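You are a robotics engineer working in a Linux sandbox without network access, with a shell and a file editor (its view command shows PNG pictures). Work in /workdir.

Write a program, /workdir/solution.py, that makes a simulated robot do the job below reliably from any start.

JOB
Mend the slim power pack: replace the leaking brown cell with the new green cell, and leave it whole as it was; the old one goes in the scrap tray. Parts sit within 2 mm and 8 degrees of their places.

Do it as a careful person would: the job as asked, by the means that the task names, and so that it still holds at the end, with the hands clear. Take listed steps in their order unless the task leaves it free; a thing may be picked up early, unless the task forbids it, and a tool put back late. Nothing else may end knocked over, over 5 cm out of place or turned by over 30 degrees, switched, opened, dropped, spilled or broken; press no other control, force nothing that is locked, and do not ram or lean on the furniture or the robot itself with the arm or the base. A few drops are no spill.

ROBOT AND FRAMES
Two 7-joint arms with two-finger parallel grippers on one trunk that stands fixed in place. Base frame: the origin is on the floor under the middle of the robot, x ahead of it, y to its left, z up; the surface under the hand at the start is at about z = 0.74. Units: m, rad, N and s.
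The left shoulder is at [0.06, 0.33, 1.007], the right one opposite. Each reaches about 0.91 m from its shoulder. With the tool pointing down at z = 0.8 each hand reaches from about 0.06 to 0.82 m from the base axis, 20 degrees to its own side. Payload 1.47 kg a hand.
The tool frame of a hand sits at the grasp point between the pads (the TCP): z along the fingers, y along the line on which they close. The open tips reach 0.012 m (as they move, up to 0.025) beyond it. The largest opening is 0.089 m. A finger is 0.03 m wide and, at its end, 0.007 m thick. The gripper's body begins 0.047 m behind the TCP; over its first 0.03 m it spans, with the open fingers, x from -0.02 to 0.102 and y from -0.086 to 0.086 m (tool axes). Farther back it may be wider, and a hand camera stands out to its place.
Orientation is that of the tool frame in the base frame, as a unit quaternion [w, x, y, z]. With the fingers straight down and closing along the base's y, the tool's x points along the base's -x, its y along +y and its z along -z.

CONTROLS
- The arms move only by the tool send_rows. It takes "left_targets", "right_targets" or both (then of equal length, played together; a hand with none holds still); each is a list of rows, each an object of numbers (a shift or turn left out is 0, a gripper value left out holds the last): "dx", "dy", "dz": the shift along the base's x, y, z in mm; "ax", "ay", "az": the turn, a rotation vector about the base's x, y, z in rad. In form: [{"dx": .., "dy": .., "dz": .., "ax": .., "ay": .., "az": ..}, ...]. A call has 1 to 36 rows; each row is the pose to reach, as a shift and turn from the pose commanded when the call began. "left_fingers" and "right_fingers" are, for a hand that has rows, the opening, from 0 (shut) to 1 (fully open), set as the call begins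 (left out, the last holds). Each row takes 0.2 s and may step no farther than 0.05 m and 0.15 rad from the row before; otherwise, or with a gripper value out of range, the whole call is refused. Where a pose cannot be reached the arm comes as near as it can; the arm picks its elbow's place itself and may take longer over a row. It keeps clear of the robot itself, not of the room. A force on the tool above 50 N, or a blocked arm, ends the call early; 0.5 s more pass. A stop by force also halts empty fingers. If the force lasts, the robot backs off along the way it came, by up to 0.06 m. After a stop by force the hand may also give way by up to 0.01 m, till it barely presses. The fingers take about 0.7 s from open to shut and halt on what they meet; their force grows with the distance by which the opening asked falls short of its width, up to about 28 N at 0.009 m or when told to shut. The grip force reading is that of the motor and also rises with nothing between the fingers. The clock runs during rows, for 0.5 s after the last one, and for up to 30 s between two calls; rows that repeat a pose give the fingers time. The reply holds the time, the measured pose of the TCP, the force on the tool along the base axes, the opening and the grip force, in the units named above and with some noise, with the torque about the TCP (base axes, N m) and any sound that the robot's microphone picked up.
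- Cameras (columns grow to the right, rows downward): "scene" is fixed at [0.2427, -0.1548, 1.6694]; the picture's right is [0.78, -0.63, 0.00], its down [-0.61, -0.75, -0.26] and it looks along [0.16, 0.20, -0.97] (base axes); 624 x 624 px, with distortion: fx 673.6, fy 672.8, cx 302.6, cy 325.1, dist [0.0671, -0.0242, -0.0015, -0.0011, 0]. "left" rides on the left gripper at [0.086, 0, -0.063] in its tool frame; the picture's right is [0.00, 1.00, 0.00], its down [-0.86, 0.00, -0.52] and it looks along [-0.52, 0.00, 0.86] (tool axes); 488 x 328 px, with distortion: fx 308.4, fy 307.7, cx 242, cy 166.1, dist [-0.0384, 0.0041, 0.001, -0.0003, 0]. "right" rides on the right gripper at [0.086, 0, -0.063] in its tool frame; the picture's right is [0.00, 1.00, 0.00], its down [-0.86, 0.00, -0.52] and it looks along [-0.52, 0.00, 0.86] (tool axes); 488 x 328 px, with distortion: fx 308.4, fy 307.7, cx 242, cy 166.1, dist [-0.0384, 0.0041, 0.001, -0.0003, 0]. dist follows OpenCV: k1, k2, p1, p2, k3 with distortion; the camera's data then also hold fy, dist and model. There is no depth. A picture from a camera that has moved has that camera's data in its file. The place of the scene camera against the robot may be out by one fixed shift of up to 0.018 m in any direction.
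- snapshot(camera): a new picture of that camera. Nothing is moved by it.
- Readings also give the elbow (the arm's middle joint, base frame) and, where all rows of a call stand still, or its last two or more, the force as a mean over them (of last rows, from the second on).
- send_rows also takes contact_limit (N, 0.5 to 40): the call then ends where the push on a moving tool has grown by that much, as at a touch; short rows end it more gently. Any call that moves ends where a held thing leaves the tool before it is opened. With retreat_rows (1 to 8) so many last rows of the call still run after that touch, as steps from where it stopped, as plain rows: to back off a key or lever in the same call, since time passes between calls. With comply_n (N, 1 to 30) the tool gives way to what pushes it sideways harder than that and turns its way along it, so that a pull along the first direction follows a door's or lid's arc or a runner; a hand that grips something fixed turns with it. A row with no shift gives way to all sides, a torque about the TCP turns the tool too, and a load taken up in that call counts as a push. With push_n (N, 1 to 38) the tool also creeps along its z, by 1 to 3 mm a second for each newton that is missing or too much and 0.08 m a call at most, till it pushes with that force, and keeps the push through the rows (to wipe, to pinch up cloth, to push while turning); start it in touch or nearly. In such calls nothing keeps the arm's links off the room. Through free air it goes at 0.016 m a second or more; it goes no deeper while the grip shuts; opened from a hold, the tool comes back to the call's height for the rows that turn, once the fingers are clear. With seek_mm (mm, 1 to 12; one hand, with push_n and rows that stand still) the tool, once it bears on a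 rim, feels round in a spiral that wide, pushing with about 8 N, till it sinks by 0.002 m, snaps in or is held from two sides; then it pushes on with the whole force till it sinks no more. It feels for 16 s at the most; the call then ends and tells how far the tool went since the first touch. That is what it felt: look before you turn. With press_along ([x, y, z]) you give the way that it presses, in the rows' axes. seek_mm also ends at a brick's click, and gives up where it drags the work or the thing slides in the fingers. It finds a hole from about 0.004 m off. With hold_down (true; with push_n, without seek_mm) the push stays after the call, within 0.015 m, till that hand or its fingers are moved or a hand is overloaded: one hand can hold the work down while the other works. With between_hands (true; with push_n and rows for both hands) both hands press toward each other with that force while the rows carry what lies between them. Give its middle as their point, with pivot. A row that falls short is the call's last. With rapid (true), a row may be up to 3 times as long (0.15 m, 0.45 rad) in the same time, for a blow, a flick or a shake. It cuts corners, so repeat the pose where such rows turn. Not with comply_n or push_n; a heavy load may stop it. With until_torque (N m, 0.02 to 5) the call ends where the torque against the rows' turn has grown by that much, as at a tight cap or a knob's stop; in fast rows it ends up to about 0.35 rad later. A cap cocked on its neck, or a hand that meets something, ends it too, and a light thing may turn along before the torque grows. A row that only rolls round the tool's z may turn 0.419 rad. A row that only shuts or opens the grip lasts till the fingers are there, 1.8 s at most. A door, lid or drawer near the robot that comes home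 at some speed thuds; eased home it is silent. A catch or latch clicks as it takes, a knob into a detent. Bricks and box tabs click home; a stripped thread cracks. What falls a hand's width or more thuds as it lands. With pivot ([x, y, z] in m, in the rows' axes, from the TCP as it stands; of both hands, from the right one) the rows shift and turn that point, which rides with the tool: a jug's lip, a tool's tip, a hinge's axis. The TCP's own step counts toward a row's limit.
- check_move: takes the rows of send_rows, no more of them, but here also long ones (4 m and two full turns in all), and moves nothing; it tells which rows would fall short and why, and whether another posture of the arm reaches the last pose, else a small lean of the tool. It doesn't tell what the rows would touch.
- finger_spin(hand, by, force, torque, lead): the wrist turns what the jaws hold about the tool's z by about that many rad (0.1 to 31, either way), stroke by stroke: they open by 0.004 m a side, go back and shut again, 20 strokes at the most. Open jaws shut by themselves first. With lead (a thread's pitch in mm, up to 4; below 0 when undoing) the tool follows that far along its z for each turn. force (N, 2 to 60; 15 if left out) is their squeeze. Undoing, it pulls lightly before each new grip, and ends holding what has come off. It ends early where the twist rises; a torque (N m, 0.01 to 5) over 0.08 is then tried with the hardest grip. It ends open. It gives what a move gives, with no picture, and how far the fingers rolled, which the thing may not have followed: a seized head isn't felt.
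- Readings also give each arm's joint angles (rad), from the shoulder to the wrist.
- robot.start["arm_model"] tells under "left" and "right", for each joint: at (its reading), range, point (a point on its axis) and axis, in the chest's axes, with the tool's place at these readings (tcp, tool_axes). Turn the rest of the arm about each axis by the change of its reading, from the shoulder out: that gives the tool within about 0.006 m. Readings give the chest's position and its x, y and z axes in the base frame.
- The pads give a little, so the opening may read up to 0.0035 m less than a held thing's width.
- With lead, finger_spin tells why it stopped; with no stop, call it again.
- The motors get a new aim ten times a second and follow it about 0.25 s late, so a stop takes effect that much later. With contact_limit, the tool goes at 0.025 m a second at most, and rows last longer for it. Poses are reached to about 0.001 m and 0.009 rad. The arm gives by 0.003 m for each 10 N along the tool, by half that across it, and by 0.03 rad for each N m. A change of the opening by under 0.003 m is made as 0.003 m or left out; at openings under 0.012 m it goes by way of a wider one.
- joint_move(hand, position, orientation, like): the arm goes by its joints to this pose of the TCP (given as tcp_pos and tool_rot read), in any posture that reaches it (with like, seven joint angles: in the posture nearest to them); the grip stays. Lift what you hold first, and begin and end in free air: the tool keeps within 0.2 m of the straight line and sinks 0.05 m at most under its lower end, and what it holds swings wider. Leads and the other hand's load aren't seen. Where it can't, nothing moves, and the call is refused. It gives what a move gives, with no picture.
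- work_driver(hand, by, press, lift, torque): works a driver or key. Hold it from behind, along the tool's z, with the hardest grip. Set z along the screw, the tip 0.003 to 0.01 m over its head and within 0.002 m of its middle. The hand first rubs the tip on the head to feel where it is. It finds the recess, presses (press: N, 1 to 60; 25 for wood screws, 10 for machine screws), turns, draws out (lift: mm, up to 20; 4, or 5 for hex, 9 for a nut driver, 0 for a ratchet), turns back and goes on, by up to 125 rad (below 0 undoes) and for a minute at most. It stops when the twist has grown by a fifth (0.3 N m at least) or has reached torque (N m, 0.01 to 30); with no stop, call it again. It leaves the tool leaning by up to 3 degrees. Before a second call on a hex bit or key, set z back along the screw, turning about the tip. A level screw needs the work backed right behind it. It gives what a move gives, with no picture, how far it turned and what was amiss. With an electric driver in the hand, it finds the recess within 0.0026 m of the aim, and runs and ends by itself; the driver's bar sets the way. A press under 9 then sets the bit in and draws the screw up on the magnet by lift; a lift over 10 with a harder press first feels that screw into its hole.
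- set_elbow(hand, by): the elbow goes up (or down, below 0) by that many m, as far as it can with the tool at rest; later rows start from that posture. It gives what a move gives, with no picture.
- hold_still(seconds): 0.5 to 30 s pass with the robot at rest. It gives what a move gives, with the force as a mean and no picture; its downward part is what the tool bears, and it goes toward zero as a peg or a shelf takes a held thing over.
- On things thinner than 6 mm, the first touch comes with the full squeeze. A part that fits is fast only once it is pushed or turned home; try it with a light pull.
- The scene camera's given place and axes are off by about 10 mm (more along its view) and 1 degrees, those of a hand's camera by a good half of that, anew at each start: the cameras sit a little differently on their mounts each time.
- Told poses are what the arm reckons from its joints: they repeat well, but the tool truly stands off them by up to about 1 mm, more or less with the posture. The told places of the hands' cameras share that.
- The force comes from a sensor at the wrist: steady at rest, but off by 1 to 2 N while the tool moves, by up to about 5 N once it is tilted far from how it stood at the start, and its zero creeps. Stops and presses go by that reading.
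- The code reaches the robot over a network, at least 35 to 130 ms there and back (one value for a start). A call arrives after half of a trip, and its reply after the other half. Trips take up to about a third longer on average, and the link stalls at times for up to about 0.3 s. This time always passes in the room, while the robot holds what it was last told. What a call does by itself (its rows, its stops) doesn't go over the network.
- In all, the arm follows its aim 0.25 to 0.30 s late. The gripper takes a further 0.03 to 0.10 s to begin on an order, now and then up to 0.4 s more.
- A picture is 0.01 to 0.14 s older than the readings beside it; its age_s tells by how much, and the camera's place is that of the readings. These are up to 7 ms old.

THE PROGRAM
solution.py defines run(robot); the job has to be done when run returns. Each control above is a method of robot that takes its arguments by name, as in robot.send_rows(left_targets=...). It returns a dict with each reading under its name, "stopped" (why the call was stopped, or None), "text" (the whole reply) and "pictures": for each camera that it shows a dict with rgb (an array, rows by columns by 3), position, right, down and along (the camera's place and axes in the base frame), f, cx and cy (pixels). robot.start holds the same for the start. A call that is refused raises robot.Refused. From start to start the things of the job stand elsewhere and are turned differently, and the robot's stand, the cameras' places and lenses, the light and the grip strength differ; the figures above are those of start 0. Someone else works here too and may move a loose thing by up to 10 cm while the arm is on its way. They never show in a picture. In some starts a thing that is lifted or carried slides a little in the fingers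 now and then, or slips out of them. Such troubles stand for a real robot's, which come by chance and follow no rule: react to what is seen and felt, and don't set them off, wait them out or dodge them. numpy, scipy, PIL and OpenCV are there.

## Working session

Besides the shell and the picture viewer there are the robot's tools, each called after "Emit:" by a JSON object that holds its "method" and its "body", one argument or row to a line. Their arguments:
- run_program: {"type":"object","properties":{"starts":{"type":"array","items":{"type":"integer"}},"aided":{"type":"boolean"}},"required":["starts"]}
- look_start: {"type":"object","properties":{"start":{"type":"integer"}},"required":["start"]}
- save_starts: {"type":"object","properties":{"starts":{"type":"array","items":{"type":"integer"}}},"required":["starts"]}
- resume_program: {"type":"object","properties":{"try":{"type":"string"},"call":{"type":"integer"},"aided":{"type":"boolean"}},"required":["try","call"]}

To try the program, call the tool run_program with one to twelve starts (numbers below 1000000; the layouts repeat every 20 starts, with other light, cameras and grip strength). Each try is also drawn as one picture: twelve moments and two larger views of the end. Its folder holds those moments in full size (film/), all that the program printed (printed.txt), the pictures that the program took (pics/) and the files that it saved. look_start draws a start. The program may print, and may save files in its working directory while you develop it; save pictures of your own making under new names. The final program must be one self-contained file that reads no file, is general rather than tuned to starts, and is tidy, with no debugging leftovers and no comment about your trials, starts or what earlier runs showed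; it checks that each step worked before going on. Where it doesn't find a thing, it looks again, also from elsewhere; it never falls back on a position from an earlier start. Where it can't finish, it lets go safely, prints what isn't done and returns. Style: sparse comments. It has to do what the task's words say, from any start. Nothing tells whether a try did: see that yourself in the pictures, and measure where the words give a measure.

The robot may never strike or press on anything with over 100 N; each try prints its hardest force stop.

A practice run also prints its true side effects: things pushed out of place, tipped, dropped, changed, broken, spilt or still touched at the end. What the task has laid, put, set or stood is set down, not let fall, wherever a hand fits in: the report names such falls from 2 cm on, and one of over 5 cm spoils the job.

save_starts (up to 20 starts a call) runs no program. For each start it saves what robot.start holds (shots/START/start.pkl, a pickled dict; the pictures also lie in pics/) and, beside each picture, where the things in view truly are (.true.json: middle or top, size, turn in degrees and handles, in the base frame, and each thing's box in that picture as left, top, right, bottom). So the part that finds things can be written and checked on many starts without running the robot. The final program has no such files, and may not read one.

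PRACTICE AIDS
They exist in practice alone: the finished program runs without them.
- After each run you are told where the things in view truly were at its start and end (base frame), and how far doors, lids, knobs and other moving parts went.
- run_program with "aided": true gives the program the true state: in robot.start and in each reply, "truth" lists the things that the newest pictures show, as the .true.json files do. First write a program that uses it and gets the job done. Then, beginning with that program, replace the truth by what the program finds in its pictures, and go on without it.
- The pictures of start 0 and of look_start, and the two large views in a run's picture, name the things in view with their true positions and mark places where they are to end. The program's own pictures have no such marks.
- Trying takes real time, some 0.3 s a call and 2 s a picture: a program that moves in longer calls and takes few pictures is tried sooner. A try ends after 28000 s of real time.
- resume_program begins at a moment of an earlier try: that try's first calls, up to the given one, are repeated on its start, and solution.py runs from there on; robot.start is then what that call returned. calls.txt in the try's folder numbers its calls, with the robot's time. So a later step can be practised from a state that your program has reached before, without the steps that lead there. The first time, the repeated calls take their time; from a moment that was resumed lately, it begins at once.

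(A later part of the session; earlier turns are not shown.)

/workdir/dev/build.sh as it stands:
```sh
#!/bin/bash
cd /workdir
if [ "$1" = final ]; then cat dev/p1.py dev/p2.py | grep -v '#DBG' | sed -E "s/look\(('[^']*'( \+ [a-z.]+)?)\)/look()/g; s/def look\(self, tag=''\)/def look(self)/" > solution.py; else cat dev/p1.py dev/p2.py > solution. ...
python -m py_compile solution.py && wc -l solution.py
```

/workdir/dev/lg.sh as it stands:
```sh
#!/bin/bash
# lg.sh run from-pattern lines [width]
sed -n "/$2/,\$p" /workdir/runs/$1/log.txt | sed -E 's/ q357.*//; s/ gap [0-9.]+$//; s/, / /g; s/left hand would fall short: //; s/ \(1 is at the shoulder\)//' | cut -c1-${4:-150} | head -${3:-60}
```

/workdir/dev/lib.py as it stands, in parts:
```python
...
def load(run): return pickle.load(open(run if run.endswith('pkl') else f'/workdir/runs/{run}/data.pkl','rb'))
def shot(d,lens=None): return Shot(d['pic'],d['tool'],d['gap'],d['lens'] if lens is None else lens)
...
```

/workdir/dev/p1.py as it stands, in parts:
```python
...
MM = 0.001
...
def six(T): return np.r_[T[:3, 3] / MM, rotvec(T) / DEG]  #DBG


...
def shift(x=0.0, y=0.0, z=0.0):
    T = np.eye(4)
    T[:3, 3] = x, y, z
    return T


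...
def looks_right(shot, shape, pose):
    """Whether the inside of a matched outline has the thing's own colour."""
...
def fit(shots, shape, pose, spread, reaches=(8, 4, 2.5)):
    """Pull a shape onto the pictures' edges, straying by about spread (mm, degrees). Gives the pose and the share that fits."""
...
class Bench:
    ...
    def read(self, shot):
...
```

```bash
cd /workdir; sed -n 400,800p dev/p2.py; cat dev/chaos.py
```

```text
    def free_pack(self):
        if self.holder.aim[2, 3] < self.table + 0.15:
            self.holder.fingers(0.066)
            self.holding = False
            self.holder.go(raised(self.holder.aim, 0.03), shift(*0.04 * self.pack[:2, 0], 0.15) @ self.holder.aim)
        if not near(self.holder.aim, HOLDER_HOME, 0.02, 0.1):
            self.holder.travel(HOLDER_HOME, gap=0.066)

    def awkwardness(self, pack):
        """How far the two hands would be from an easy reach, with room to the leaflet, for a pack that lay so."""
        work, hold = pack @ shift(-0.025, 0, 0.01) @ slant(0.05), pack @ HEAD_GRIP
        return self.hand.strain(work) + self.holder.strain(hold) + 2 * max(0, 0.025 - self.bench.clearance([work, hold], 0.066))

    def slide_pack(self, ways):
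        """Slide the pack by its head along the first of these ways (lists of poses) that is bare and in reach."""
        if self.held:
            self.put_aside()
        self.rise()
        grip = shift(0.036, 0, 0.012) @ slant(0.054)
        self.hand.travel(raised(self.pack @ grip, 0.04), self.pack @ grip, gap=0.066)
        self.check_pack('slide')
        self.bench.mark(self.pack, (0.082, 0.05), True)
        way = next((way for way in ways if all(self.bench.is_free(pose, (0.068, 0.042)) for pose in way)
                    and self.hand.route(*(pose @ grip for pose in way))), None)
        if way is not None:
            note('slide', six(inv(self.pack) @ way[-1]), self.awkwardness(way[-1]) / MM)  #DBG
            self.hand.settle(raised(self.pack @ grip, 0.018))
            if self.hand.lower(self.pack @ grip) > 3 * MM:
                raise Trouble("the fingers met something beside the pack")
            self.hand.fingers(0)
            if abs(self.hand.gap - 0.053) > 0.004:
                raise Trouble("the fingers missed the pack")
            self.hand.go(*(raised(pose @ grip, MM) for pose in way), way[-1] @ grip, step=0.005, contact_limit=8)
            self.pack, self.slid_from = at_height(level(self.hand.pose @ inv(grip)), self.table), self.pack
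            self.hand.fingers(0.066)
            self.hand.go(raised(self.hand.aim, 0.04), step=0.01, rest=2)
        self.check_pack('slid')

    def straight_way(self, move):
        return [shift(*move[:2] * share) @ self.pack @ turn(z=move[2] * share) for share in np.linspace(0, 1, 7)]

    def bring_pack_in_reach(self, strict=False):
        now = self.awkwardness(self.pack)
        note('awkward', now / MM)  #DBG
        if now > (0.015 if strict else 0.056):
            moves = np.mgrid[-0.12:0.13:0.02, -0.12:0.13:0.02, -0.75:0.8:0.25].reshape(3, -1).T
            costs = np.array([self.awkwardness(self.straight_way(move)[-1]) for move in moves])
            order = np.argsort(costs + 0.2 * norm(moves * [1, 1, 0.08], axis=1))
            self.slide_pack(map(self.straight_way, moves[order[costs[order] < 0.7 * now]]))

    def return_pack(self, place):
        if not near(self.pack, place, 0.025, 15 * DEG):
            move = np.r_[(place - self.pack)[:2, 3], wrap(yaw_of(place) - yaw_of(self.pack))]
            self.slide_pack(self.straight_way(move * share) for share in (1, 0.85, 0.7))

    def take(self, part, way=None):
        """Take hold of a part, wherever it is, and lift it to the carrying height."""
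        if self.held is not part:
            if part.seated:
                way = np.eye(4)
                self.hover_over_seat(part, part.seat)
            else:
                way = self.locate(part) if way is None else way
                sideways, upward, angle = self.off_seat(part)
                if part is not self.clamp and sideways < 3.5 * MM and upward < 8 * MM and angle < 8 * DEG:
                    way = np.eye(4)
                    self.hover_over_seat(part, inv(self.pack) @ part.pose)
            along = (0, 0.008, -0.008)[part.misses % 3] if part.is_cell and not self.holding else 0
            grip = part.pose @ way @ shift(along) @ part.grip @ slant(part.width)
            self.hand.go(raised(grip, 0.028), gap=self.opening(part), rest=2)
            self.hand.settle(raised(grip, 0.018))
            short = self.hand.lower(grip, 7 * MM)
            note('short', short / MM)  #DBG
            part.misses += 1
            if short > (6 if part.is_cell else 3.5) * MM:
                raise Trouble(f"the fingers met something beside the {part.name}")
            self.hand.fingers(0)
            note('grip', part.name, self.hand.gap / MM, np.array(self.hand.read('ft_force')), self.hand.read('grasp_force'))  #DBG
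            part.seated = False
            if abs(self.hand.gap + 0.5 * MM - part.width) > 3 * MM:
                raise Trouble(f"the fingers missed the {part.name}")
            self.held, part.misses = part, 0
            self.taken = self.in_hand = inv(self.hand.pose) @ part.pose
            self.hand.go(raised(self.hand.aim, 0.012), step=1.5 * MM)
        self.feel_held()
        self.hand.go(raised(self.hand.aim, max(0, self.carry_height() - part.pose[2, 3])), step=0.01, rest=2)
        self.see_held(self.look('lifted'))

    def hover_over_seat(self, part, place):
        """Hold the pack, and see that the part is at that place in it."""
        self.hold_pack()
        self.hand.travel(at_height(self.pack @ place @ part.grip, self.table + 0.04) @ slant(part.width), gap=part.width + 0.012)
        shot = self.check_pack('over ' + part.name)
        part.pose = self.pack @ place
        pose, share = fit([shot], part.shape, part.pose, (3, 3, 0.5, 0.3, 0.3, 3))
        note('  fit', part.name, six(inv(part.pose) @ pose), 'share', share * 100, looks_right(shot, part.shape, pose), self.err(part.name, pose))  #DBG
        if share < 0.45 or not near(pose, part.pose, 3.5 * MM, 5 * DEG):
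            part.seated = False
            raise Trouble(f"the {part.name} is not in its place in the pack")

    def feel_held(self):
        part = self.held
        if self.hand.gap < part.width - 5 * MM:
            self.held = None
            part.pose = at_height(level(self.hand.pose @ self.in_hand), self.table + part.height)
            raise Trouble(f"the {part.name} slipped out of the fingers")
        part.pose = self.hand.pose @ self.in_hand

    def see_held(self, shot):
        """Measure how the part sits between the fingers; it may have slid down."""
        self.feel_held()
        part, pose = self.held, shot.tool @ self.taken
        if part.is_cell:
            fits = [fit([shot], part.shape, pose, (4, 1, 0.4, 0.3, 0.7, 1))]
        else:
            along = 2
            if part is self.cover and self.off_seat(part)[0] < 0.012:
                # Over its seat the cover's front edge runs together with the head's.
                pose, along = pose @ shift((inv(self.taken) @ self.in_hand)[0, 3]), 0.03
            fits = [fit([shot], part.shape, raised(pose, -i * 4 * MM), (along, 0.7, 2.5, 0.3, 1.2, 1), (6, 3, 2.5)) for i in range(3)]
        pose, share = fits[np.argmax([share - 0.03 * i for i, (_, share) in enumerate(fits)])]
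        note('  held', part.name, six(inv(shot.tool @ self.taken) @ pose), share * 100, self.err(part.name, pose))  #DBG
        part.pose, self.in_hand = pose, inv(shot.tool) @ pose

    def carry(self, pose):
        self.feel_held()
        self.hand.travel(at_height(pose, self.carry_height()) @ inv(self.in_hand), pose @ inv(self.in_hand), step=0.03)
        self.feel_held()

    def set_down(self, pose, slack, opening):
        """Lower the part until it touches, and let go if it is no more than slack above the pose."""
        part = self.held
        self.hand.lower(raised(pose, -3 * MM) @ inv(self.in_hand), min(slack + 3 * MM, 12 * MM), 2.5)
        self.feel_held()
        note('set down', part.name, (part.pose - pose)[2, 3] / MM)  #DBG
        if (part.pose - pose)[2, 3] > slack:
            self.see_held(self.look('high'))
        if (part.pose - pose)[2, 3] > slack:
            self.hand.go(raised(self.hand.aim, 0.008), step=2 * MM)
            raise Trouble(f"the {part.name} came down on something")
        self.let_go(opening)

    def let_go(self, opening):
        self.held.pose = level(self.hand.pose @ self.in_hand)
        self.held = None
        self.hand.fingers(opening)
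        self.hand.go(raised(self.hand.aim, 0.015), step=0.005, rest=0)
        self.rise()

    def bare_spots(self, part):
        """Places near the held part where it has room and can be taken up again, best first."""
        x, y, _ = (inv(self.pack) @ part.pose)[:3, 3]
        spots = mesh(np.arange(-0.3, 0.011 if self.holding else 0.3, 0.01), np.arange(-0.3, 0.301, 0.01), part.height).reshape(-1, 3)
        grip, given = part.grip @ slant(OPEN), []
        spots = sorted(spots, key=lambda spot: np.hypot(spot[0] - x, spot[1] - y) + 4 * self.hand.strain(self.pack @ shift(*spot) @ grip))
        for margin in ([0.02, 0.03], [0.01, 0.02])[:1 if self.holding else 2]:
            for spot in spots:
                pose = self.pack @ shift(*spot)
                if any(norm(spot - other) < 0.05 for other in given) or not self.bench.is_free(at_height(pose, self.table), part.half + margin):
                    continue
                if not self.is_keyed(part) and self.in_hand[0, 0] < 0:
                    pose = pose @ HALF_TURN
                if self.bench.clearance([pose @ inv(self.in_hand), pose @ grip], OPEN) > 0.025:
                    given.append(spot)
                    yield pose

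    def put_aside(self):
        """Lay the held part on the bare table, the right way round for the pack."""
        part = self.held
        for pose in self.bare_spots(part):
            tool = pose @ inv(self.in_hand)
            back = [raised(tool, CARRY), self.hand.aim] if self.holding else []
            if self.hand.route(raised(tool, CARRY), tool, *back) is not None:
                note('spot', (inv(self.pack) @ pose)[:3, 3] / MM)  #DBG
                self.carry(pose)
                self.bench.mark(pose, part.half + 0.005)
                self.see_held(self.look('aside'))
                return self.set_down(pose, 6 * MM, part.width + 0.01)
        raise (Trouble if self.holding else OutOfReach)(f"there is no room to set the {part.name} down")

    def insert(self, rim, slack, ahead):
        """Bring the held part over its seat, by pictures that show both, and lower it past the rim; each try aims a little aside."""
        part = self.held
        if self.in_hand[0, 0] < 0:
            if self.is_keyed(part):
                raise OutOfReach(f"the {part.name} cannot be taken the right way round")
            self.taken, self.in_hand = self.taken @ HALF_TURN, self.in_hand @ HALF_TURN
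        x, y = ((0, 0), (0, 0), (-1, 0), (1, 0), (0, -1), (0, 1))[part.tries % 6]
        seat, hover = part.seat @ shift(ahead + x * MM, y * MM), rim + 5 * MM
        self.carry(self.pack @ seat)
        self.see_held(self.check_pack('line up ' + part.name))
        self.hand.go(raised(self.pack @ seat, hover) @ inv(self.in_hand), step=0.005, rest=2, contact_limit=4)
        self.see_held(self.check_pack('line up ' + part.name))
        self.hand.settle(raised(self.pack @ seat, hover) @ inv(self.in_hand))
        part.tries += 1
        if part is self.cover and not self.hand.go(raised(self.pack @ seat, 0.0105) @ inv(self.in_hand), step=2 * MM, contact_limit=2.5):
            # Half way down, its rear wall is drawn up against the pack's.
            self.hand.go(raised(self.pack @ part.seat @ shift(2 * MM), 0.0105) @ inv(self.in_hand), step=MM)
            seat = part.seat @ shift(MM)
        self.set_down(self.pack @ seat, slack, part.width + (3.6 * MM if part.is_cell else 0.01))

    def press(self, part, slack):
        """Press a part home with shut fingers, and listen for its snap."""
        tool = self.pack @ part.seat @ shift(z=part.height if part.is_cell else 0) @ leaning(0) @ shift(z=-tip_reach(0))
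        self.hand.travel(raised(tool, 0.035), tool, gap=0)
        self.hand.settle(raised(tool, slack + 4 * MM))
        self.sounds.clear()
        found = self.hand.go(raised(tool, -5 * MM), step=1.2 * MM, contact_limit=4)
        note('touch', (self.hand.pose - tool)[2, 3] / MM)  #DBG
        for force in ((19, 30) if part.is_cell else (26, 34)) if found else ():
            self.hand.go(raised(tool, -0.024), step=1.2 * MM, rest=0, contact_limit=force)
            note('pressed', six(inv(tool) @ self.hand.pose), self.sounds)  #DBG
            if any("snap" in sound or "click" in sound for sound in self.sounds):
                part.snapped = True
                break
        self.hand.go(raised(self.hand.aim, 0.04), step=0.01)

    # The steps

    def get_bearings(self):
        self.free_pack()
        shots = self.survey()
        self.open_shots = shots + [Shot(self.robot.start["pictures"]["left"], shots[0].tool, OPEN, LENS)]
        self.lens = calibrate(self.open_shots)[0]
        for shot in shots:
            shot.mount(self.lens)
        self.bench = Bench(shots, self.table)
        for part in (self.new, self.tray):
            part.pose = self.search(part, shots)
        self.pack = next((pack for pack in (find_pack(shot, self.table, self.bench.open_table) for shot in shots) if pack is not None), None)
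        if self.pack is None:
            self.find_the_pack()

    def measure_pack(self):
        views = []
        for x, y, z, yaw in ((-20, 0, 110, 0), (0, 40, 60, -20), (0, -40, 60, 20), (20, 0, 42, 0), (-22, 0, 42, 0)):
            if any(self.hand.reach(self.pack @ flat(x * MM, s * y * MM, z * MM, s * yaw * DEG) @ slant(OPEN), gap=OPEN) for s in (1, 0)):
                shot = self.check_pack('cal')
                views.append((shot, *marks_seen(shot, self.pack)))
        if len(views) < 3:
            raise OutOfReach("the pack is out of reach")
        lens, pack, miss = calibrate(self.open_shots + [view[0] for view in views], views, self.pack)
        if miss > 1.2:
            raise Trouble("the camera's views of the pack do not agree")
        self.lens, self.pack, self.table, self.working = lens, pack, pack[2, 3], True

    def remove(self, part):
        self.take(part)
        self.put_aside()

    def tell_cells_apart(self):
        self.hand.travel(self.pack @ shift(-0.035, 0, 0.045) @ slant(OPEN), gap=0.05)
        shot = self.check_pack('cells')
        body = mesh(np.arange(-0.02, 0.012, MM), [-0.004, 0.004], 0.007)
        seats = [shift(-16.5 * MM, side * 12.55 * MM, 12 * MM) for side in (-1, 1)]
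        green = [np.median(shot.colours(apply(self.pack @ seat, body)) @ GREEN) for seat in seats]
        note('green', np.array(green) * 100)  #DBG
        if max(green) < 0.15 or min(green) > 0.4 * max(green):
            raise Trouble("the pack does not show one green and one brown cell")
        self.old.seat = self.new.seat = seats[np.argmin(green)]
        self.old.seated = True

    def see_tray(self, shot):
        pose, share = fit([shot], tray_shape, self.tray.pose, (5, 5, 0.5, 0.3, 0.3, 5), (14, 6, 2.5))
        note('  tray', six(inv(self.tray.pose) @ pose)[[0, 1, 5]], share * 100, self.err('tray', pose))  #DBG
        if share < 0.6 or not looks_right(shot, tray_shape, pose):
            self.find(self.tray)
            raise Trouble("the tray has moved")
        self.tray.pose = level(pose)
        self.bench.mark(pose, self.tray.half)

    def old_cell_in_tray(self):
        self.free_pack()
        self.rise()
        views = [flat(*self.tray.pose[:2, 3], self.table + 0.08, yaw) @ shift(-0.05) @ slant(OPEN) for yaw in (heading(self.hand.aim), -90 * DEG)]
        if not any(self.hand.reach(view, gap=OPEN) for view in views):
            raise OutOfReach("the tray is out of reach")
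        shot = self.look('in tray')
        self.see_tray(shot)
        _, g, b = shot.colours(apply(self.tray.pose, mesh(np.arange(-50, 51), np.arange(-35, 36), -18) * MM)).reshape(-1, 3).T
        note('  brown', ((g < 0.75 * np.median(g)) & (b > 0.52 * g)).sum())  #DBG
        return ((g < 0.75 * np.median(g)) & (b > 0.52 * g)).sum() > 200

    def scrap_old_cell(self):
        old, tray = self.old, self.tray
        if tray.pose is None:
            self.find(tray)
        if self.held is None and not old.seated and norm((old.pose - tray.pose)[:2, 3]) < 0.1 and self.old_cell_in_tray():
            return
        self.take(old)
        self.free_pack()
        now = yaw_of(old.pose) - yaw_of(tray.pose)
        for yaw in sorted(np.arange(0, 360, 30) * DEG, key=lambda yaw: abs(wrap(yaw - now)) + 3 * np.sin(yaw) ** 2):
            tool = at_height(tray.pose, self.table + 0.012) @ turn(z=yaw) @ inv(self.in_hand)
            if self.hand.route(raised(tool, CARRY), tool) is not None:
                break
        self.carry(at_height(tray.pose, self.table + 0.012) @ turn(z=yaw))
        shot = self.look('tray')
        self.see_held(shot)
        self.see_tray(shot)
        self.hand.go(at_height(tray.pose, self.carry_height()) @ turn(z=yaw) @ inv(self.in_hand))
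        self.set_down(at_height(tray.pose, self.table + 0.012) @ turn(z=yaw), 8 * MM, 0.026)
        if not self.old_cell_in_tray():
            raise Trouble("the old cell does not show in the tray")

    def rests_in_seat(self, part, slack):
        sideways, upward, angle = self.off_seat(part)
        note('  off seat', sideways / MM, upward / MM, angle / DEG)  #DBG
        return sideways < 2.5 * MM and upward < slack and angle < 7 * DEG

    def install(self, part, rim, slack, ahead):
        way = None if self.held else self.locate(part)
        if not part.snapped and (self.held or part.jammed or not self.rests_in_seat(part, slack)):
            self.take(part, way)
            part.jammed = False
            if self.is_keyed(part) and self.in_hand[0, 0] < 0:
                self.put_aside()
                self.take(part)
            self.insert(rim, slack, ahead)
            self.locate(part)
            if not self.rests_in_seat(part, slack):
                raise Trouble(f"the {part.name} did not go into its place")
        if part is not self.clamp:
            if not part.snapped:
                self.press(part, slack)
                part.pose = self.pack @ part.seat
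                self.locate(part)
            if not (part.snapped and self.rests_in_seat(part, 2.5 * MM)):
                part.snapped, part.jammed = False, True
                raise Trouble(f"the {part.name} did not snap in")

    def recover(self, trouble):
        """Bring both hands to where a step can begin again."""
        if self.held and self.hand.gap < self.held.width - 5 * MM:
            self.held.pose = at_height(level(self.hand.pose @ self.in_hand), self.table + self.held.height)
            self.held = None
        if self.held is None:
            if self.hand.read("grasp_force") > 8 and self.hand.gap > 3 * MM:
                self.hand.fingers(self.hand.gap + 0.005)
            self.rise()
        self.free_pack()
        if isinstance(trouble, OutOfReach):
            self.hand.unwind()
        if self.working:
            self.bring_pack_in_reach(isinstance(trouble, OutOfReach))

    def attempt(self, step):
        """Run a step until it works; gives the last trouble if it never does."""
        last = None
        for _ in range(12):
            try:
                if last:
                    self.recover(last)
                step()
                return None
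            except (Trouble, self.robot.Refused) as trouble:
                note('TROUBLE', trouble, [(t['name'][-5:], t.get('centre'), t['yaw'], t.get('tilt')) for t in getattr(self, 'truth', None) or [] if t['name'] in ('slim power pack', 'cell cover', 'cell clamp', 'leaking brown cell', 'green cell')]); print(LOG[-1].split('[')[0][8:50], self.state['t']) if _ < 4 else 0  #DBG
                last = trouble
        return last

    def let_go_here(self):
        if self.held:
            self.hand.lower(at_height(self.hand.aim, self.table), 0.02)
            self.let_go(self.held.width + 0.01)

    def withdraw(self):
        self.free_pack()
        self.hand.go(at_height(self.hand.aim, max(self.hand.aim[2, 3], self.table + 0.16)))

    def run(self):
        steps = [("find the things", self.get_bearings),
                 ("measure the pack", self.measure_pack),
                 ("bring the pack within reach", self.bring_pack_in_reach),
                 ("take the cover off", lambda: self.remove(self.cover)),
                 ("take the clamp out", lambda: self.remove(self.clamp)),
                 ("tell the cells apart", self.tell_cells_apart),
                 ("put the old cell in the scrap tray", self.scrap_old_cell),
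                 ("fit the new cell", lambda: self.install(self.new, 13.5 * MM, 11 * MM, 0.8 * MM)),
                 ("put the clamp back", lambda: self.install(self.clamp, 7.5 * MM, 2.8 * MM, 0)),
                 ("put the cover back", lambda: self.install(self.cover, 17 * MM, 3.5 * MM, -1.2 * MM))]
        for i, (name, step) in enumerate(steps):
            note('==', name)  #DBG
            trouble = self.attempt(step)
            if trouble:
                print(f"Stopped because {trouble}. Not done: {'; '.join(name for name, _ in steps[i:])}.")
                break
        else:
            print("The pack is mended and the old cell is in the scrap tray.")
        self.working, place = False, self.slid_from
        for step in (lambda: self.held and self.put_aside(), self.let_go_here, lambda: place is None or self.return_pack(place), self.withdraw):
            self.attempt(step)


def run(robot):
    job = Job(robot)  #DBG
    try: return job.run()  #DBG
    except Exception: import traceback; note(traceback.format_exc()); return print(LOG[-1][-400:])  #DBG
    finally: pickle.dump(job.dump, open('data.pkl', 'wb')); open('log.txt', 'w').write('\n'.join(LOG) + '\n')  #DBG
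    Job(robot).run()

import random, zlib
_send = Job.send
def _chaos(self, **call):
    if not hasattr(self, 'rng'):
        self.rng = random.Random(zlib.crc32(self.robot.start['pictures']['left']['rgb'].tobytes()) + SEED); self.plan = None; self.last = None; self.drops = {}
    rows, part = call.get('left_targets'), self.held
    if part is not self.last:
        self.last = part
        key = part and (part.name, self.new.seat is None)
        self.plan = None
        if part and part.name in WHO and key not in self.drops:
            self.drops[key] = 1
            if self.rng.random() < PROB: self.plan = (self.rng.choice(DIST), (self.hand.aim @ self.in_hand)[2, 3] + self.rng.uniform(0.006, 0.022))
    if self.plan and rows and part.seat is not None:
        P0 = (self.hand.aim @ self.in_hand)[:3, 3]; S = (self.pack @ part.seat)[:3, 3]; prev = np.zeros(6); new = []
        for r in rows:
            v = np.array([r[k] for k in ('dx', 'dy', 'dz', 'ax', 'ay', 'az')])
            for s in np.linspace(0.1, 1, 10):
                u = prev + s * (v - prev); P = P0 + u[:3] * MM; d = norm((P - S)[:2])
                if abs(d - self.plan[0] * MM) < 0.004 and P[2] > self.plan[1] and norm(u[:3]) > 0.5:
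                    self.plan = None
                    call['left_targets'] = new + [dict(zip(('dx', 'dy', 'dz', 'ax', 'ay', 'az'), map(float, u)))]
                    _send(self, **call)
                    _send(self, left_targets=[{'dx': 0}] * 1, left_fingers=min(1, (part.width + 0.006) / OPEN))
                    _send(self, left_targets=[{'dx': 0}] * 1, left_fingers=0)
                    self.state['stopped'] = 'the held thing left the tool'
                    note('CHAOS drop', part.name, (inv(self.pack @ part.seat) @ shift(*P))[:3, 3] / MM); print(LOG[-1])
                    return self.state
            prev = v; new.append(r)
    return _send(self, **call)
Job.send = _chaos
```

```bash
cd /workdir; dev/lg.sh 027_start25 'put the cover back' 90 190
```

```text
== put the cover back
#47 aside cover t 359.4
#48 above cover t 361.1
  pinpoint cover share 97.3 z -0.2 tilt [0.1 -1.1] err [0.4 -0.3 0.3 0.3] tilt 0
  off seat 99.4 -7.1 0.1
short 0.5
grip cover 54.0 [0.6 -0.2 -0.3] 27.5
#49 lifted t 374.0
  held cover [-0.1 -0.4 -1.0 -0.0 -0.5 -0.1] 68.4 err [0.4 -0.4 -0.2 0.4] tilt 0
CHAOS drop cover [-1.1 -2.5 29.0]
 stop left the held thing left the tool [0.4 -0.6 0.1]
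TROUBLE the left hand was stopped on its way [(' pack' [0.596 -0.083 0.753] -62.0 0) ('clamp' [0.588 -0.069 0.758] -62.0 1) (' cell' [0.599 -0.063 0.752] -62.0 0) (' cell' [0.577 -0.075 0.75
awkward 26.4
#50 aside cover t 381.3
#51 above cover t 383.1
  pack [0.0 0.0 0.1] 6 err [0.5 -0.5 1.0 0.4] tilt 0
#52 round t 386.5
search cover 62.0 
#53 round t 389.6
search cover 79.4 err [5.2 -0.5 3.8 -0.6] tilt 5
#54 aside cover t 393.1
#55 above cover t 394.8
  pack [0.3 -0.0 -0.0] 6 err [0.8 -0.5 1.0 0.4] tilt 0
  pinpoint cover share 60.9 z 12.8 tilt [-0.1 1.0] err [5.3 -0.7 3.4 0.8] tilt 5
  off seat 1.4 5.8 4.5
#56 before holder t 399.0
  pack [-0.2 0.2 -0.0] 6 err [0.6 -0.4 1.0 0.3] tilt 0
#57 holder above t 405.5
  pack [0.0 0.1 0.0] 6 err [0.6 -0.3 1.0 0.4] tilt 0
holder gap 54.0 [0.0 0.5 0.7]
#58 over cover t 413.8
  pack [-0.2 0.7 0.3] 6 err [0.4 0.4 1.0 -0.3] tilt 0
  fit cover [2.0 1.1 -0.1 0.0 -0.0 -2.8] share 74.7 True err [6.3 0.4 3.2 -1.7] tilt 5
short 0.0
grip cover 54.4 [0.4 -0.3 -0.1] 27.3
#59 lifted t 427.6
  held cover [0.1 0.5 -1.0 0.0 -1.3 -2.0] 51.4 err [5.0 0.7 2.2 -0.9] tilt 5
#60 line up cover t 429.6
  pack [-0.1 -0.4 -0.1] 6 err [0.3 -0.0 1.0 -0.4] tilt 0
  held cover [0.2 0.5 -1.2 0.0 -1.4 -1.8] 45.6 err [4.9 0.2 1.8 -1.3] tilt 5
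#61 line up cover t 431.4
  pack [-0.0 0.3 0.0] 6 err [0.3 0.3 1.0 -0.4] tilt 0
  held cover [0.3 0.5 -1.0 0.0 -1.4 -1.9] 58.9 err [4.6 0.7 1.8 -1.4] tilt 5
 stop left touch's [0.2 -0.1 0.0]
set down cover 5.4
#62 high t 438.1
  held cover [0.2 0.6 -0.7 0.0 -0.8 -2.1] 62.3 err [5.2 0.5 2.3 -1.6] tilt 5
TROUBLE the cover came down on something [(' pack' [0.596 -0.083 0.753] -61.0 0) (' cell' [0.578 -0.075 0.752] -61.0 34) ('cover' [0.586 -0.065 0.761] -60.0 5)]
awkward 27.9
#63 lifted t 449.7
  held cover [0.5 0.6 -6.1 0.0 -0.1 0.2] 45.7 err [4.9 0.7 -2.9 0.9] tilt 4
#64 line up cover t 451.8
  pack [0.2 -0.0 0.1] 6 err [0.4 0.3 1.0 -0.3] tilt 0
  held cover [0.5 0.5 -5.5 0.0 -0.6 0.2] 53.1 err [4.5 0.9 -3.0 1.6] tilt 6
#65 line up cover t 453.5
  pack [0.1 -0.1 -0.1] 6 err [0.5 0.2 1.0 -0.4] tilt 0
  held cover [0.5 -0.5 -0.2 -0.0 -0.6 0.1] 39.2 err [5.3 -0.7 2.8 0.6] tilt 6
 stop left touch's [0.6 -0.2 0.6]
set down cover 6.2
#66 high t 460.0
  held cover [0.5 0.8 -0.7 0.0 -1.1 -2.3] 50.7 err [5.0 0.4 2.3 -1.7] tilt 5
TROUBLE the cover came down on something [(' pack' [0.597 -0.083 0.753] -62.0 0) (' cell' [0.578 -0.075 0.752] -62.0 34) ('cover' [0.588 -0.065 0.761] -62.0 5)]
awkward 27.9
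#67 lifted t 463.7
  held cover [0.5 0.4 -1.2 0.0 -0.9 -1.7] 41.0 err [4.8 0.2 2.0 -1.1] tilt 5
#68 line up cover t 465.8
  pack [0.2 0.3 -0.0] 6 err [0.7 0.5 1.0 0.6] tilt 0
  held cover [0.5 -0.5 -0.6 -0.0 -0.5 0.3] 30.4 err [4.9 -0.9 2.7 1.5] tilt 5
#69 line up cover t 467.6
  pack [-0.2 0.3 -0.1] 6 err [0.5 0.8 1.0 0.5] tilt 0
  held cover [0.5 0.7 -1.2 0.0 -1.4 -2.1] 47.9 err [4.5 0.5 2.1 -0.7] tilt 6
 stop left touch's [0.2 0.0 1.0]
set down cover 5.1
#70 high t 474.8
  held cover [0.5 0.6 -0.5 0.0 -0.9 -1.8] 48.0 err [5.1 0.0 2.3 -0.9] tilt 5
TROUBLE the cover came down on something [(' pack' [0.597 -0.083 0.753] -62.0 0) (' cell' [0.578 -0.075 0.752] -62.0 34) ('cover' [0.587 -0.065 0.761] -60.0 5)]
awkward 28.2
#71 lifted t 478.3
  held cover [0.5 0.7 -1.2 0.0 -0.9 -2.2] 57.7 err [5.3 -0.1 1.3 -1.3] tilt 5
#72 line up cover t 480.5
  pack [0.0 -0.3 0.1] 6 err [0.1 -0.4 1.0 0.6] tilt 0
  held cover [0.5 0.7 -1.0 0.0 -1.1 -2.2] 67.6 err [4.4 0.3 2.4 -1.4] tilt 5
#73 line up cover t 482.3
  pack [0.2 0.1 -0.1] 6 err [0.3 -0.4 1.0 0.5] tilt 0
  held cover [0.5 0.7 -0.9 0.0 -1.0 -2.2] 71.0 err [5.0 0.2 2.3 -1.4] tilt 5
 stop left touch's [0.5 -0.5 1.0]
set down cover 5.6
#74 high t 488.8
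  held cover [0.6 0.7 -1.3 0.0 -1.3 -1.9] 60.3 err [5.0 0.9 1.8 -1.3] tilt 5
TROUBLE the cover came down on something [(' pack' [0.597 -0.083 0.753] -61.0 0) (' cell' [0.578 -0.075 0.752] -61.0 34) ('cover' [0.586 -0.066 0.761] -60.0 5)]
```

```bash
cd /workdir; cat dev/show.py; cat dev/ed.py; ls runs/027_start25; ls runs/027_start25/film
```

```text
# show.py run cols scale crop idx[:part] ...   draws shots with the model overlay
import sys,pickle
exec(open('/workdir/dev/p1.py').read())
from PIL import Image, ImageDraw
run,cols,sc,crop=sys.argv[1],int(sys.argv[2]),float(sys.argv[3]),tuple(map(int,sys.argv[4].split(',')))
items=[(run,a) if '/' not in a else a.split('/') for a in sys.argv[5:]]
w,h=int((crop[2]-crop[0])*sc),int((crop[3]-crop[1])*sc)
W=Image.new('RGB',(min(cols,len(items))*w,((len(items)-1)//cols+1)*h));C={}
for k,(r,a) in enumerate(items):
    if r not in C: C[r]=pickle.load(open(f'/workdir/runs/{r}/data.pkl','rb'))
    d=C[r][int(a)];s=Shot(d['pic'],d['tool'],d['gap'],d['lens'])
    im=Image.fromarray((255*(s.image/2.2).clip(0,1)**0.65).astype('uint8')).crop(crop).resize((w,h),Image.BICUBIC)
    ImageDraw.Draw(im).text((3,3),f"{r} #{a} {d['tag']}",fill=(255,255,0))
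    W.paste(im,((k%cols)*w,(k//cols)*h))
W.save('/tmp/m.png')
p1=open('/workdir/dev/p1.py').read(); p2=open('/workdir/dev/p2.py').read()
def rep(s,a,b,n=1):
    assert s.count(a)>=1,a
    assert n==0 or s.count(a)==n,(a,s.count(a))
    return s.replace(a,b)
def between(s,a,b,new):
    i=s.index(a); j=s.index(b,i); return s[:i]+new+s[j:]
def save():
    import os
    open('/workdir/dev/p1.py','w').write(p1); open('/workdir/dev/p2.py','w').write(p2); os.system('/workdir/dev/build.sh')
calls.txt
data.pkl
film
film.png
log.txt
pics
printed.txt
solution.py
00_0s.png
01_32s.png
02_66s.png
03_89s.png
04_114s.png
05_161s.png
06_204s.png
07_292s.png
08_361s.png
09_450s.png
10_616s.png
11_657s.png
```

```bash
cd /workdir; python dev/show.py 027_start25 3 1 0,0,488,328 50 51 53 54 55 58
```

```text
(no output)
```

View /tmp/m.png

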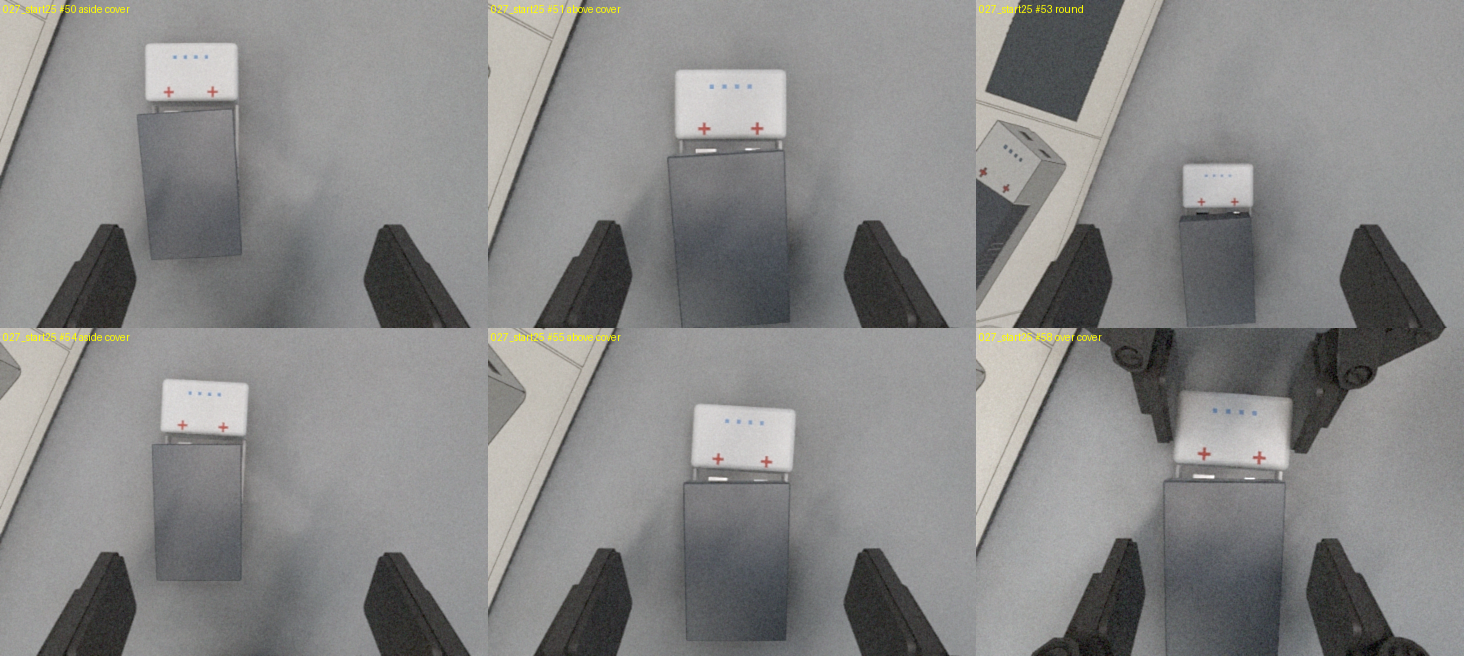

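```bash
cd /workdir; for r in 027_start26 027_start24 027_start32; do echo "=== $r"; grep -E "CHAOS|TROUBLE|pressed|touch [0-9-]|off seat|==" runs/$r/log.txt | cut -c1-130 | sed -n '/fit the new/,$p'; done
```

```text
=== 027_start26
== fit the new cell
  off seat 230.6 -4.4 70.5
CHAOS drop new cell [-0.4 0.6 31.1]
TROUBLE the new cell slipped out of the fingers [(' pack', [0.382, -0.014, 0.753], -128.0, 0), (' cell', [0.402, -0.009, 0.752], -
  off seat 0.4 7.0 5.4
touch 8.0
pressed [0.3 -0.5 -7.1 0.2 -0.4 0.1] []
pressed [-1.1 -0.8 -7.0 0.2 -0.2 -0.1] []
TROUBLE the new cell did not snap in [(' pack', [0.384, -0.013, 0.753], -129.0, 0), (' cell', [0.403, -0.008, 0.752], -129.0, 0), 
  off seat 0.5 5.8 0.4
touch 3.3
pressed [0.0 -1.2 0.8 0.3 0.2 0.2] ['heard: snap']
  off seat 0.4 -0.2 1.8
== put the clamp back
  off seat 102.3 -13.0 1.4
CHAOS drop clamp [-3.0 -0.0 23.2]
TROUBLE the left hand was stopped on its way [(' pack', [0.384, -0.014, 0.753], -127.0, 0), ('clamp', [0.456, 0.08, 0.783], -128.0
  off seat 3.5 3.9 23.3
  off seat 0.5 -0.1 0.3
== put the cover back
  off seat 101.7 -7.3 1.3
CHAOS drop cover [-1.2 -2.6 29.0]
TROUBLE the left hand was stopped on its way [(' pack', [0.385, -0.014, 0.753], -127.0, 0), ('clamp', [0.394, -0.001, 0.758], -127
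  off seat 0.4 1.0 1.6
touch 0.7
pressed [0.6 -0.5 0.6 0.0 0.0 -0.1] ['heard: snap']
  off seat 0.4 -0.5 1.3
=== 027_start24
== fit the new cell
  off seat 103.6 -4.4 73.7
CHAOS drop new cell [0.8 -0.4 31.0]
TROUBLE the new cell slipped out of the fingers [(' pack', [0.54, 0.036, 0.753], -112.0, 0), ('clamp', [0.475, -0.068, 0.746], -11
  off seat 0.6 6.0 5.4
touch 7.5
pressed [0.6 -3.8 -7.1 0.5 -0.3 -0.1] []
pressed [-0.0 -7.2 -6.7 0.7 -0.5 -0.1] []
TROUBLE the new cell did not snap in [(' pack', [0.541, 0.037, 0.753], -112.0, 0), ('clamp', [0.475, -0.068, 0.746], -112.0, 0), (
  off seat 0.5 4.2 0.9
touch 3.4
pressed [0.3 -2.3 1.1 0.2 -0.0 -0.2] ['heard: snap']
  off seat 0.6 -1.5 0.1
== put the clamp back
  off seat 137.7 -12.9 4.2
CHAOS drop clamp [2.2 -0.8 23.2]
TROUBLE the left hand was stopped on its way [(' pack', [0.54, 0.035, 0.753], -108.0, 0), ('clamp', [0.475, -0.069, 0.781], -112.0
  off seat 5.7 3.6 18.9
  off seat 0.9 -0.6 0.5
== put the cover back
  off seat 101.3 -7.4 3.4
CHAOS drop cover [-1.7 -2.7 29.0]
TROUBLE the left hand was stopped on its way [(' pack', [0.54, 0.034, 0.753], -108.0, 0), ('clamp', [0.545, 0.049, 0.758], -108.0,
  off seat 0.8 2.4 4.4
touch 4.3
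pressed [1.1 -4.2 -4.0 0.8 0.6 0.2] []
pressed [1.5 -6.7 -3.8 1.1 1.1 0.2] []
TROUBLE the cover did not snap in [(' pack', [0.545, 0.031, 0.753], -108.0, 0), (' cell', [0.538, 0.05, 0.752], -108.0, 11), ('cov
TROUBLE the cover came down on something [(' pack', [0.545, 0.031, 0.753], -108.0, 0), (' cell', [0.538, 0.05, 0.752], -108.0, 11)
  off seat 0.7 1.1 0.8
touch 0.5
pressed [0.2 -3.2 0.8 0.3 -0.0 0.1] ['heard: snap']
  off seat 0.6 -0.8 1.1
=== 027_start32
== fit the new cell
  off seat 122.8 -4.5 31.8
CHAOS drop new cell [2.3 -0.6 32.0]
TROUBLE the left hand was stopped on its way [(' pack', [0.368, 0.097, 0.753], -78.0, 0), ('clamp', [0.334, -0.024, 0.746], -77.0,
  off seat 0.6 5.2 6.2
touch 0.8
pressed [1.3 -0.7 1.4 0.2 0.0 0.1] ['heard: snap']
  off seat 0.6 -0.6 1.3
== put the clamp back
  off seat 139.9 -13.2 0.3
CHAOS drop clamp [2.1 -1.2 23.2]
TROUBLE the left hand was stopped on its way [(' pack', [0.368, 0.097, 0.753], -78.0, 0), ('clamp', [0.335, -0.023, 0.783], -77.0,
  off seat 0.6 -1.0 2.1
== put the cover back
  off seat 163.2 -7.9 0.1
CHAOS drop cover [-3.5 1.3 29.0]
TROUBLE the left hand was stopped on its way [(' pack', [0.368, 0.097, 0.753], -78.0, 0), (' cell', [0.353, 0.11, 0.752], -77.0, 4
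  off seat 0.3 2.4 5.0
touch 4.2
pressed [2.2 -1.2 -3.6 0.0 0.7 0.0] []
pressed [5.4 -3.9 -3.5 0.3 2.2 0.2] []
TROUBLE the cover did not snap in [(' pack', [0.373, 0.092, 0.753], -78.0, 0), (' cell', [0.358, 0.105, 0.752], -77.0, 48), ('cove
  off seat 1.0 0.6 1.6
touch 0.2
pressed [0.8 -1.2 1.0 -0.1 0.1 -0.2] ['heard: snap']
  off seat 0.5 -0.5 0.4
```

```bash
cd /workdir; for r in runs/02[2-6]_start*; do awk -v r=$(basename $r) '/^== /{s=$NF} /^  off seat/{o=$3" "$4" "$5} /^touch /{printf "%s %s [%s] touch %s | ", (s=="cell"?r:""), s, o, $2} /^pressed/{printf "%s ", ($0~/snap/?"S":"x")} END{print ""}' $r/log.txt; done
```

```text
025_start12 cell [0.3 6.8 2.5] touch 4.6 | S 
025_start15 cell [0.6 5.0 0.3] touch 3.1 | S  back [0.7 0.7 0.9] touch 0.1 | S 
025_start16 cell [0.5 4.3 0.3] touch 3.9 | S 
025_start17 cell [0.3 5.6 2.2] touch 3.6 | S  back [0.6 1.1 0.7] touch 0.8 | S 
025_start18 cell [0.6 4.8 2.4] touch 3.5 | S  back [0.4 4.4 1.9] touch 4.2 | x x  back [0.8 4.1 1.4] touch 4.4 | x x  back [0.5 4.6 2.1] touch 4.4 | x x  back [0.4 1.9 5.9] touch 4.2 | x x  back [0.9 5.0 2.0] touch 4.0 | x x  back [0.8 2.9 4.4] touch 4.1 | x x  back [0.5 2.4 5.6] touch 4.2 | x x  back [0.6 2.8 5.6] touch 4.3 | x x  back [1.1 4.4 2.3] touch 4.2 | x x  back [0.9 5.5 2.5] touch 4.1 | x x  back [0.9 4.9 2.8] touch 4.2 | x x  back [0.8 5.3 2.5] touch 4.1 | x x 

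025_start20 cell [0.4 5.1 1.1] touch 3.5 | S  back [0.9 1.4 0.7] touch 0.7 | S 
025_start8 cell [0.5 6.0 1.5] touch 4.5 | S  back [0.7 1.4 1.5] touch 1.2 | S 
026_start12 cell [0.1 5.3 0.3] touch 4.7 | S  back [0.5 2.6 1.4] touch 1.9 | S 
026_start16 cell [0.4 4.8 2.0] touch 3.9 | S  back [0.9 0.9 0.6] touch 0.7 | S 
026_start18 cell [0.5 3.1 0.4] touch 3.6 | S  back [0.7 0.9 0.3] touch 0.3 | S 
026_start19 cell [0.3 4.1 0.5] touch 3.6 | S  back [0.9 1.4 1.3] touch 0.9 | S 
026_start21 cell [0.3 3.9 0.7] touch 4.1 | S  back [0.7 0.9 0.6] touch 0.8 | S 
026_start22 cell [0.2 5.2 2.5] touch 3.8 | S  back [0.7 1.0 1.1] touch 0.6 | S 
026_start23 cell [0.5 5.4 0.1] touch 4.0 | S  back [0.5 2.0 1.0] touch 1.2 | S 
026_start8 cell [0.2 4.1 0.4] touch 4.3 | S  back [0.9 0.9 1.9] touch 1.2 | S 
```

```bash
cd /workdir; cat dev/lib.py; cat > /tmp/t1.py <<'E'
exec(open('/workdir/dev/lib.py').read())
D=load('027_start25')
for ids in ((50,51),(54,55)):
    shots=[shot(D[i]) for i in ids]
    pack=D[ids[1]]['pack']
    for dx in (0,-5,-10):
      for z in (20,28,36):
        start=pack@shift((-17+dx)*MM,0,z*MM)
        pose,share=fit(shots,cover_shape,start,(6,6,5,5,5,8),(12,6,3,2.5))
        print(ids,dx,z,six(inv(pack@shift(-17*MM,0,27*MM))@pose).round(1),round(share,2),looks_right(shots[0],cover_shape,pose),looks_right(shots[1],cover_shape,pose))
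print([t for t in D[55]['truth'] if 'cover' in t['name'] or 'pack' in t['name']])
E
python /tmp/t1.py
```

```text
exec(open('/workdir/dev/p1.py').read())
import glob,sys,os,json
from PIL import Image, ImageDraw
np.set_printoptions(precision=2,suppress=True,linewidth=200)
KEY={'cover':('cell cover',10),'clamp':('cell clamp',5.7),'old':('leaking brown cell',0),'new':('green cell',0),'tray':('scrap tray',15),'pack':('slim power pack',-13.5),'rest':('cell rest',0)}
def tru(d,name,close=None):
    k,dz=KEY[name];t=[t for t in d['truth'] or [] if t['name']==k]
    if not t: return None
    if close is not None: t.sort(key=lambda t:norm(np.array(t['centre'])-close[:3,3]))
    return flat(*t[0]['centre'],t[0]['yaw']*DEG)@shift(z=dz*MM)
def load(run): return pickle.load(open(run if run.endswith('pkl') else f'/workdir/runs/{run}/data.pkl','rb'))
def shot(d,lens=None): return Shot(d['pic'],d['tool'],d['gap'],d['lens'] if lens is None else lens)
def draw(s,shape=None,pose=None,size=180,sc=3,label='',centre=None):
    c=s.pixels(pose[:3,3]) if centre is None else np.array(centre);o=(c-size/2).round().astype(int)
    im=Image.fromarray((255*(s.image/2.2).clip(0,1)**0.65).astype('uint8')).crop((*o,*(o+size))).resize((int(size*sc),)*2,Image.BICUBIC);dr=ImageDraw.Draw(im)
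    if shape:
        for lines,colour,least in shape(apply(inv(pose),s.eye[:3,3])/MM):
            uv,n,f=s.edges(pose,lines,colour,2.5,least);P=apply(pose,lines[0]);m=s.pixels(P);vis=s.sees(P)
            for a,b,nn,ok,v in zip(m,uv,n,f,vis):
                x,y=(a-o+0.5)*sc;good=ok and abs((a-b)@nn)<1.2
                dr.ellipse((x-1,y-1,x+1,y+1),fill=(0,0,255) if not v else (0,255,255) if good else (255,0,0))
    dr.text((3,3),label,fill=(255,255,0));return im
def sheet(ims,cols):
    w,h=ims[0].size;W=Image.new('RGB',(min(cols,len(ims))*w,((len(ims)-1)//cols+1)*h))
    for k,i in enumerate(ims): W.paste(i,((k%cols)*w,(k//cols)*h))
    W.save('/tmp/m.png')
(50, 51) 0 20 [-0.3  0.1  2.7  2.5 -5.6  3.1] 0.66 True True
(50, 51) 0 28 [-1.1 -0.2  5.9 -1.2  1.   4.5] 0.56 True True
(50, 51) 0 36 [-0.4  0.1  2.7  2.5 -5.5  3.1] 0.65 True True
(50, 51) -5 20 [-6.2 -0.1  2.2  1.8 -5.3  3.2] 0.83 True True
(50, 51) -5 28 [-6.2 -0.1  2.3  1.7 -5.3  3.2] 0.84 True True
(50, 51) -5 36 [-1.2 -0.3  5.8 -0.4  1.   4.5] 0.55 True True
(50, 51) -10 20 [-6.3 -0.1  2.2  1.8 -5.4  3.2] 0.83 True True
(50, 51) -10 28 [-6.2 -0.1  2.2  1.8 -5.4  3.2] 0.83 True True
(50, 51) -10 36 [-6.2 -0.1  2.2  1.8 -5.4  3.2] 0.82 True True
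(54, 55) 0 20 [ 0.5  0.4  3.9  0.3 -5.4  3. ] 0.69 True True
(54, 55) 0 28 [-1.  -0.   6.1 -0.9  1.1  4.4] 0.6 True True
(54, 55) 0 36 [-0.9 -0.   6.3 -1.2  1.2  4.4] 0.59 True True
(54, 55) -5 20 [-6.   0.1  2.8  0.6 -6.3  3.1] 0.88 True True
(54, 55) -5 28 [-6.   0.1  2.8  0.6 -6.4  3.1] 0.88 True True
(54, 55) -5 36 [-5.9  0.1  2.9  0.6 -6.3  3.1] 0.88 True True
(54, 55) -10 20 [-6.1  0.1  2.7  0.6 -6.5  3.1] 0.88 True True
(54, 55) -10 28 [-6.1  0.1  2.8  0.6 -6.5  3.1] 0.88 True True
(54, 55) -10 36 [-6.   0.1  2.8  0.6 -6.5  3.1] 0.88 True True
[{'name': 'slim power pack', 'centre': [0.596, -0.083, 0.753], 'size': [0.12, 0.054, 0.027], 'yaw': -62.0, 'tilt': 0, 'foot_top_z': [0.74, 0.767]}, {'name': 'cell cover', 'centre': [0.585, -0.063, 0.76], 'size': [0.086, 0.054, 0.02], 'yaw': -58.0, 'tilt': 5, 'foot_top_z': [0.746, 0.774]}]
```

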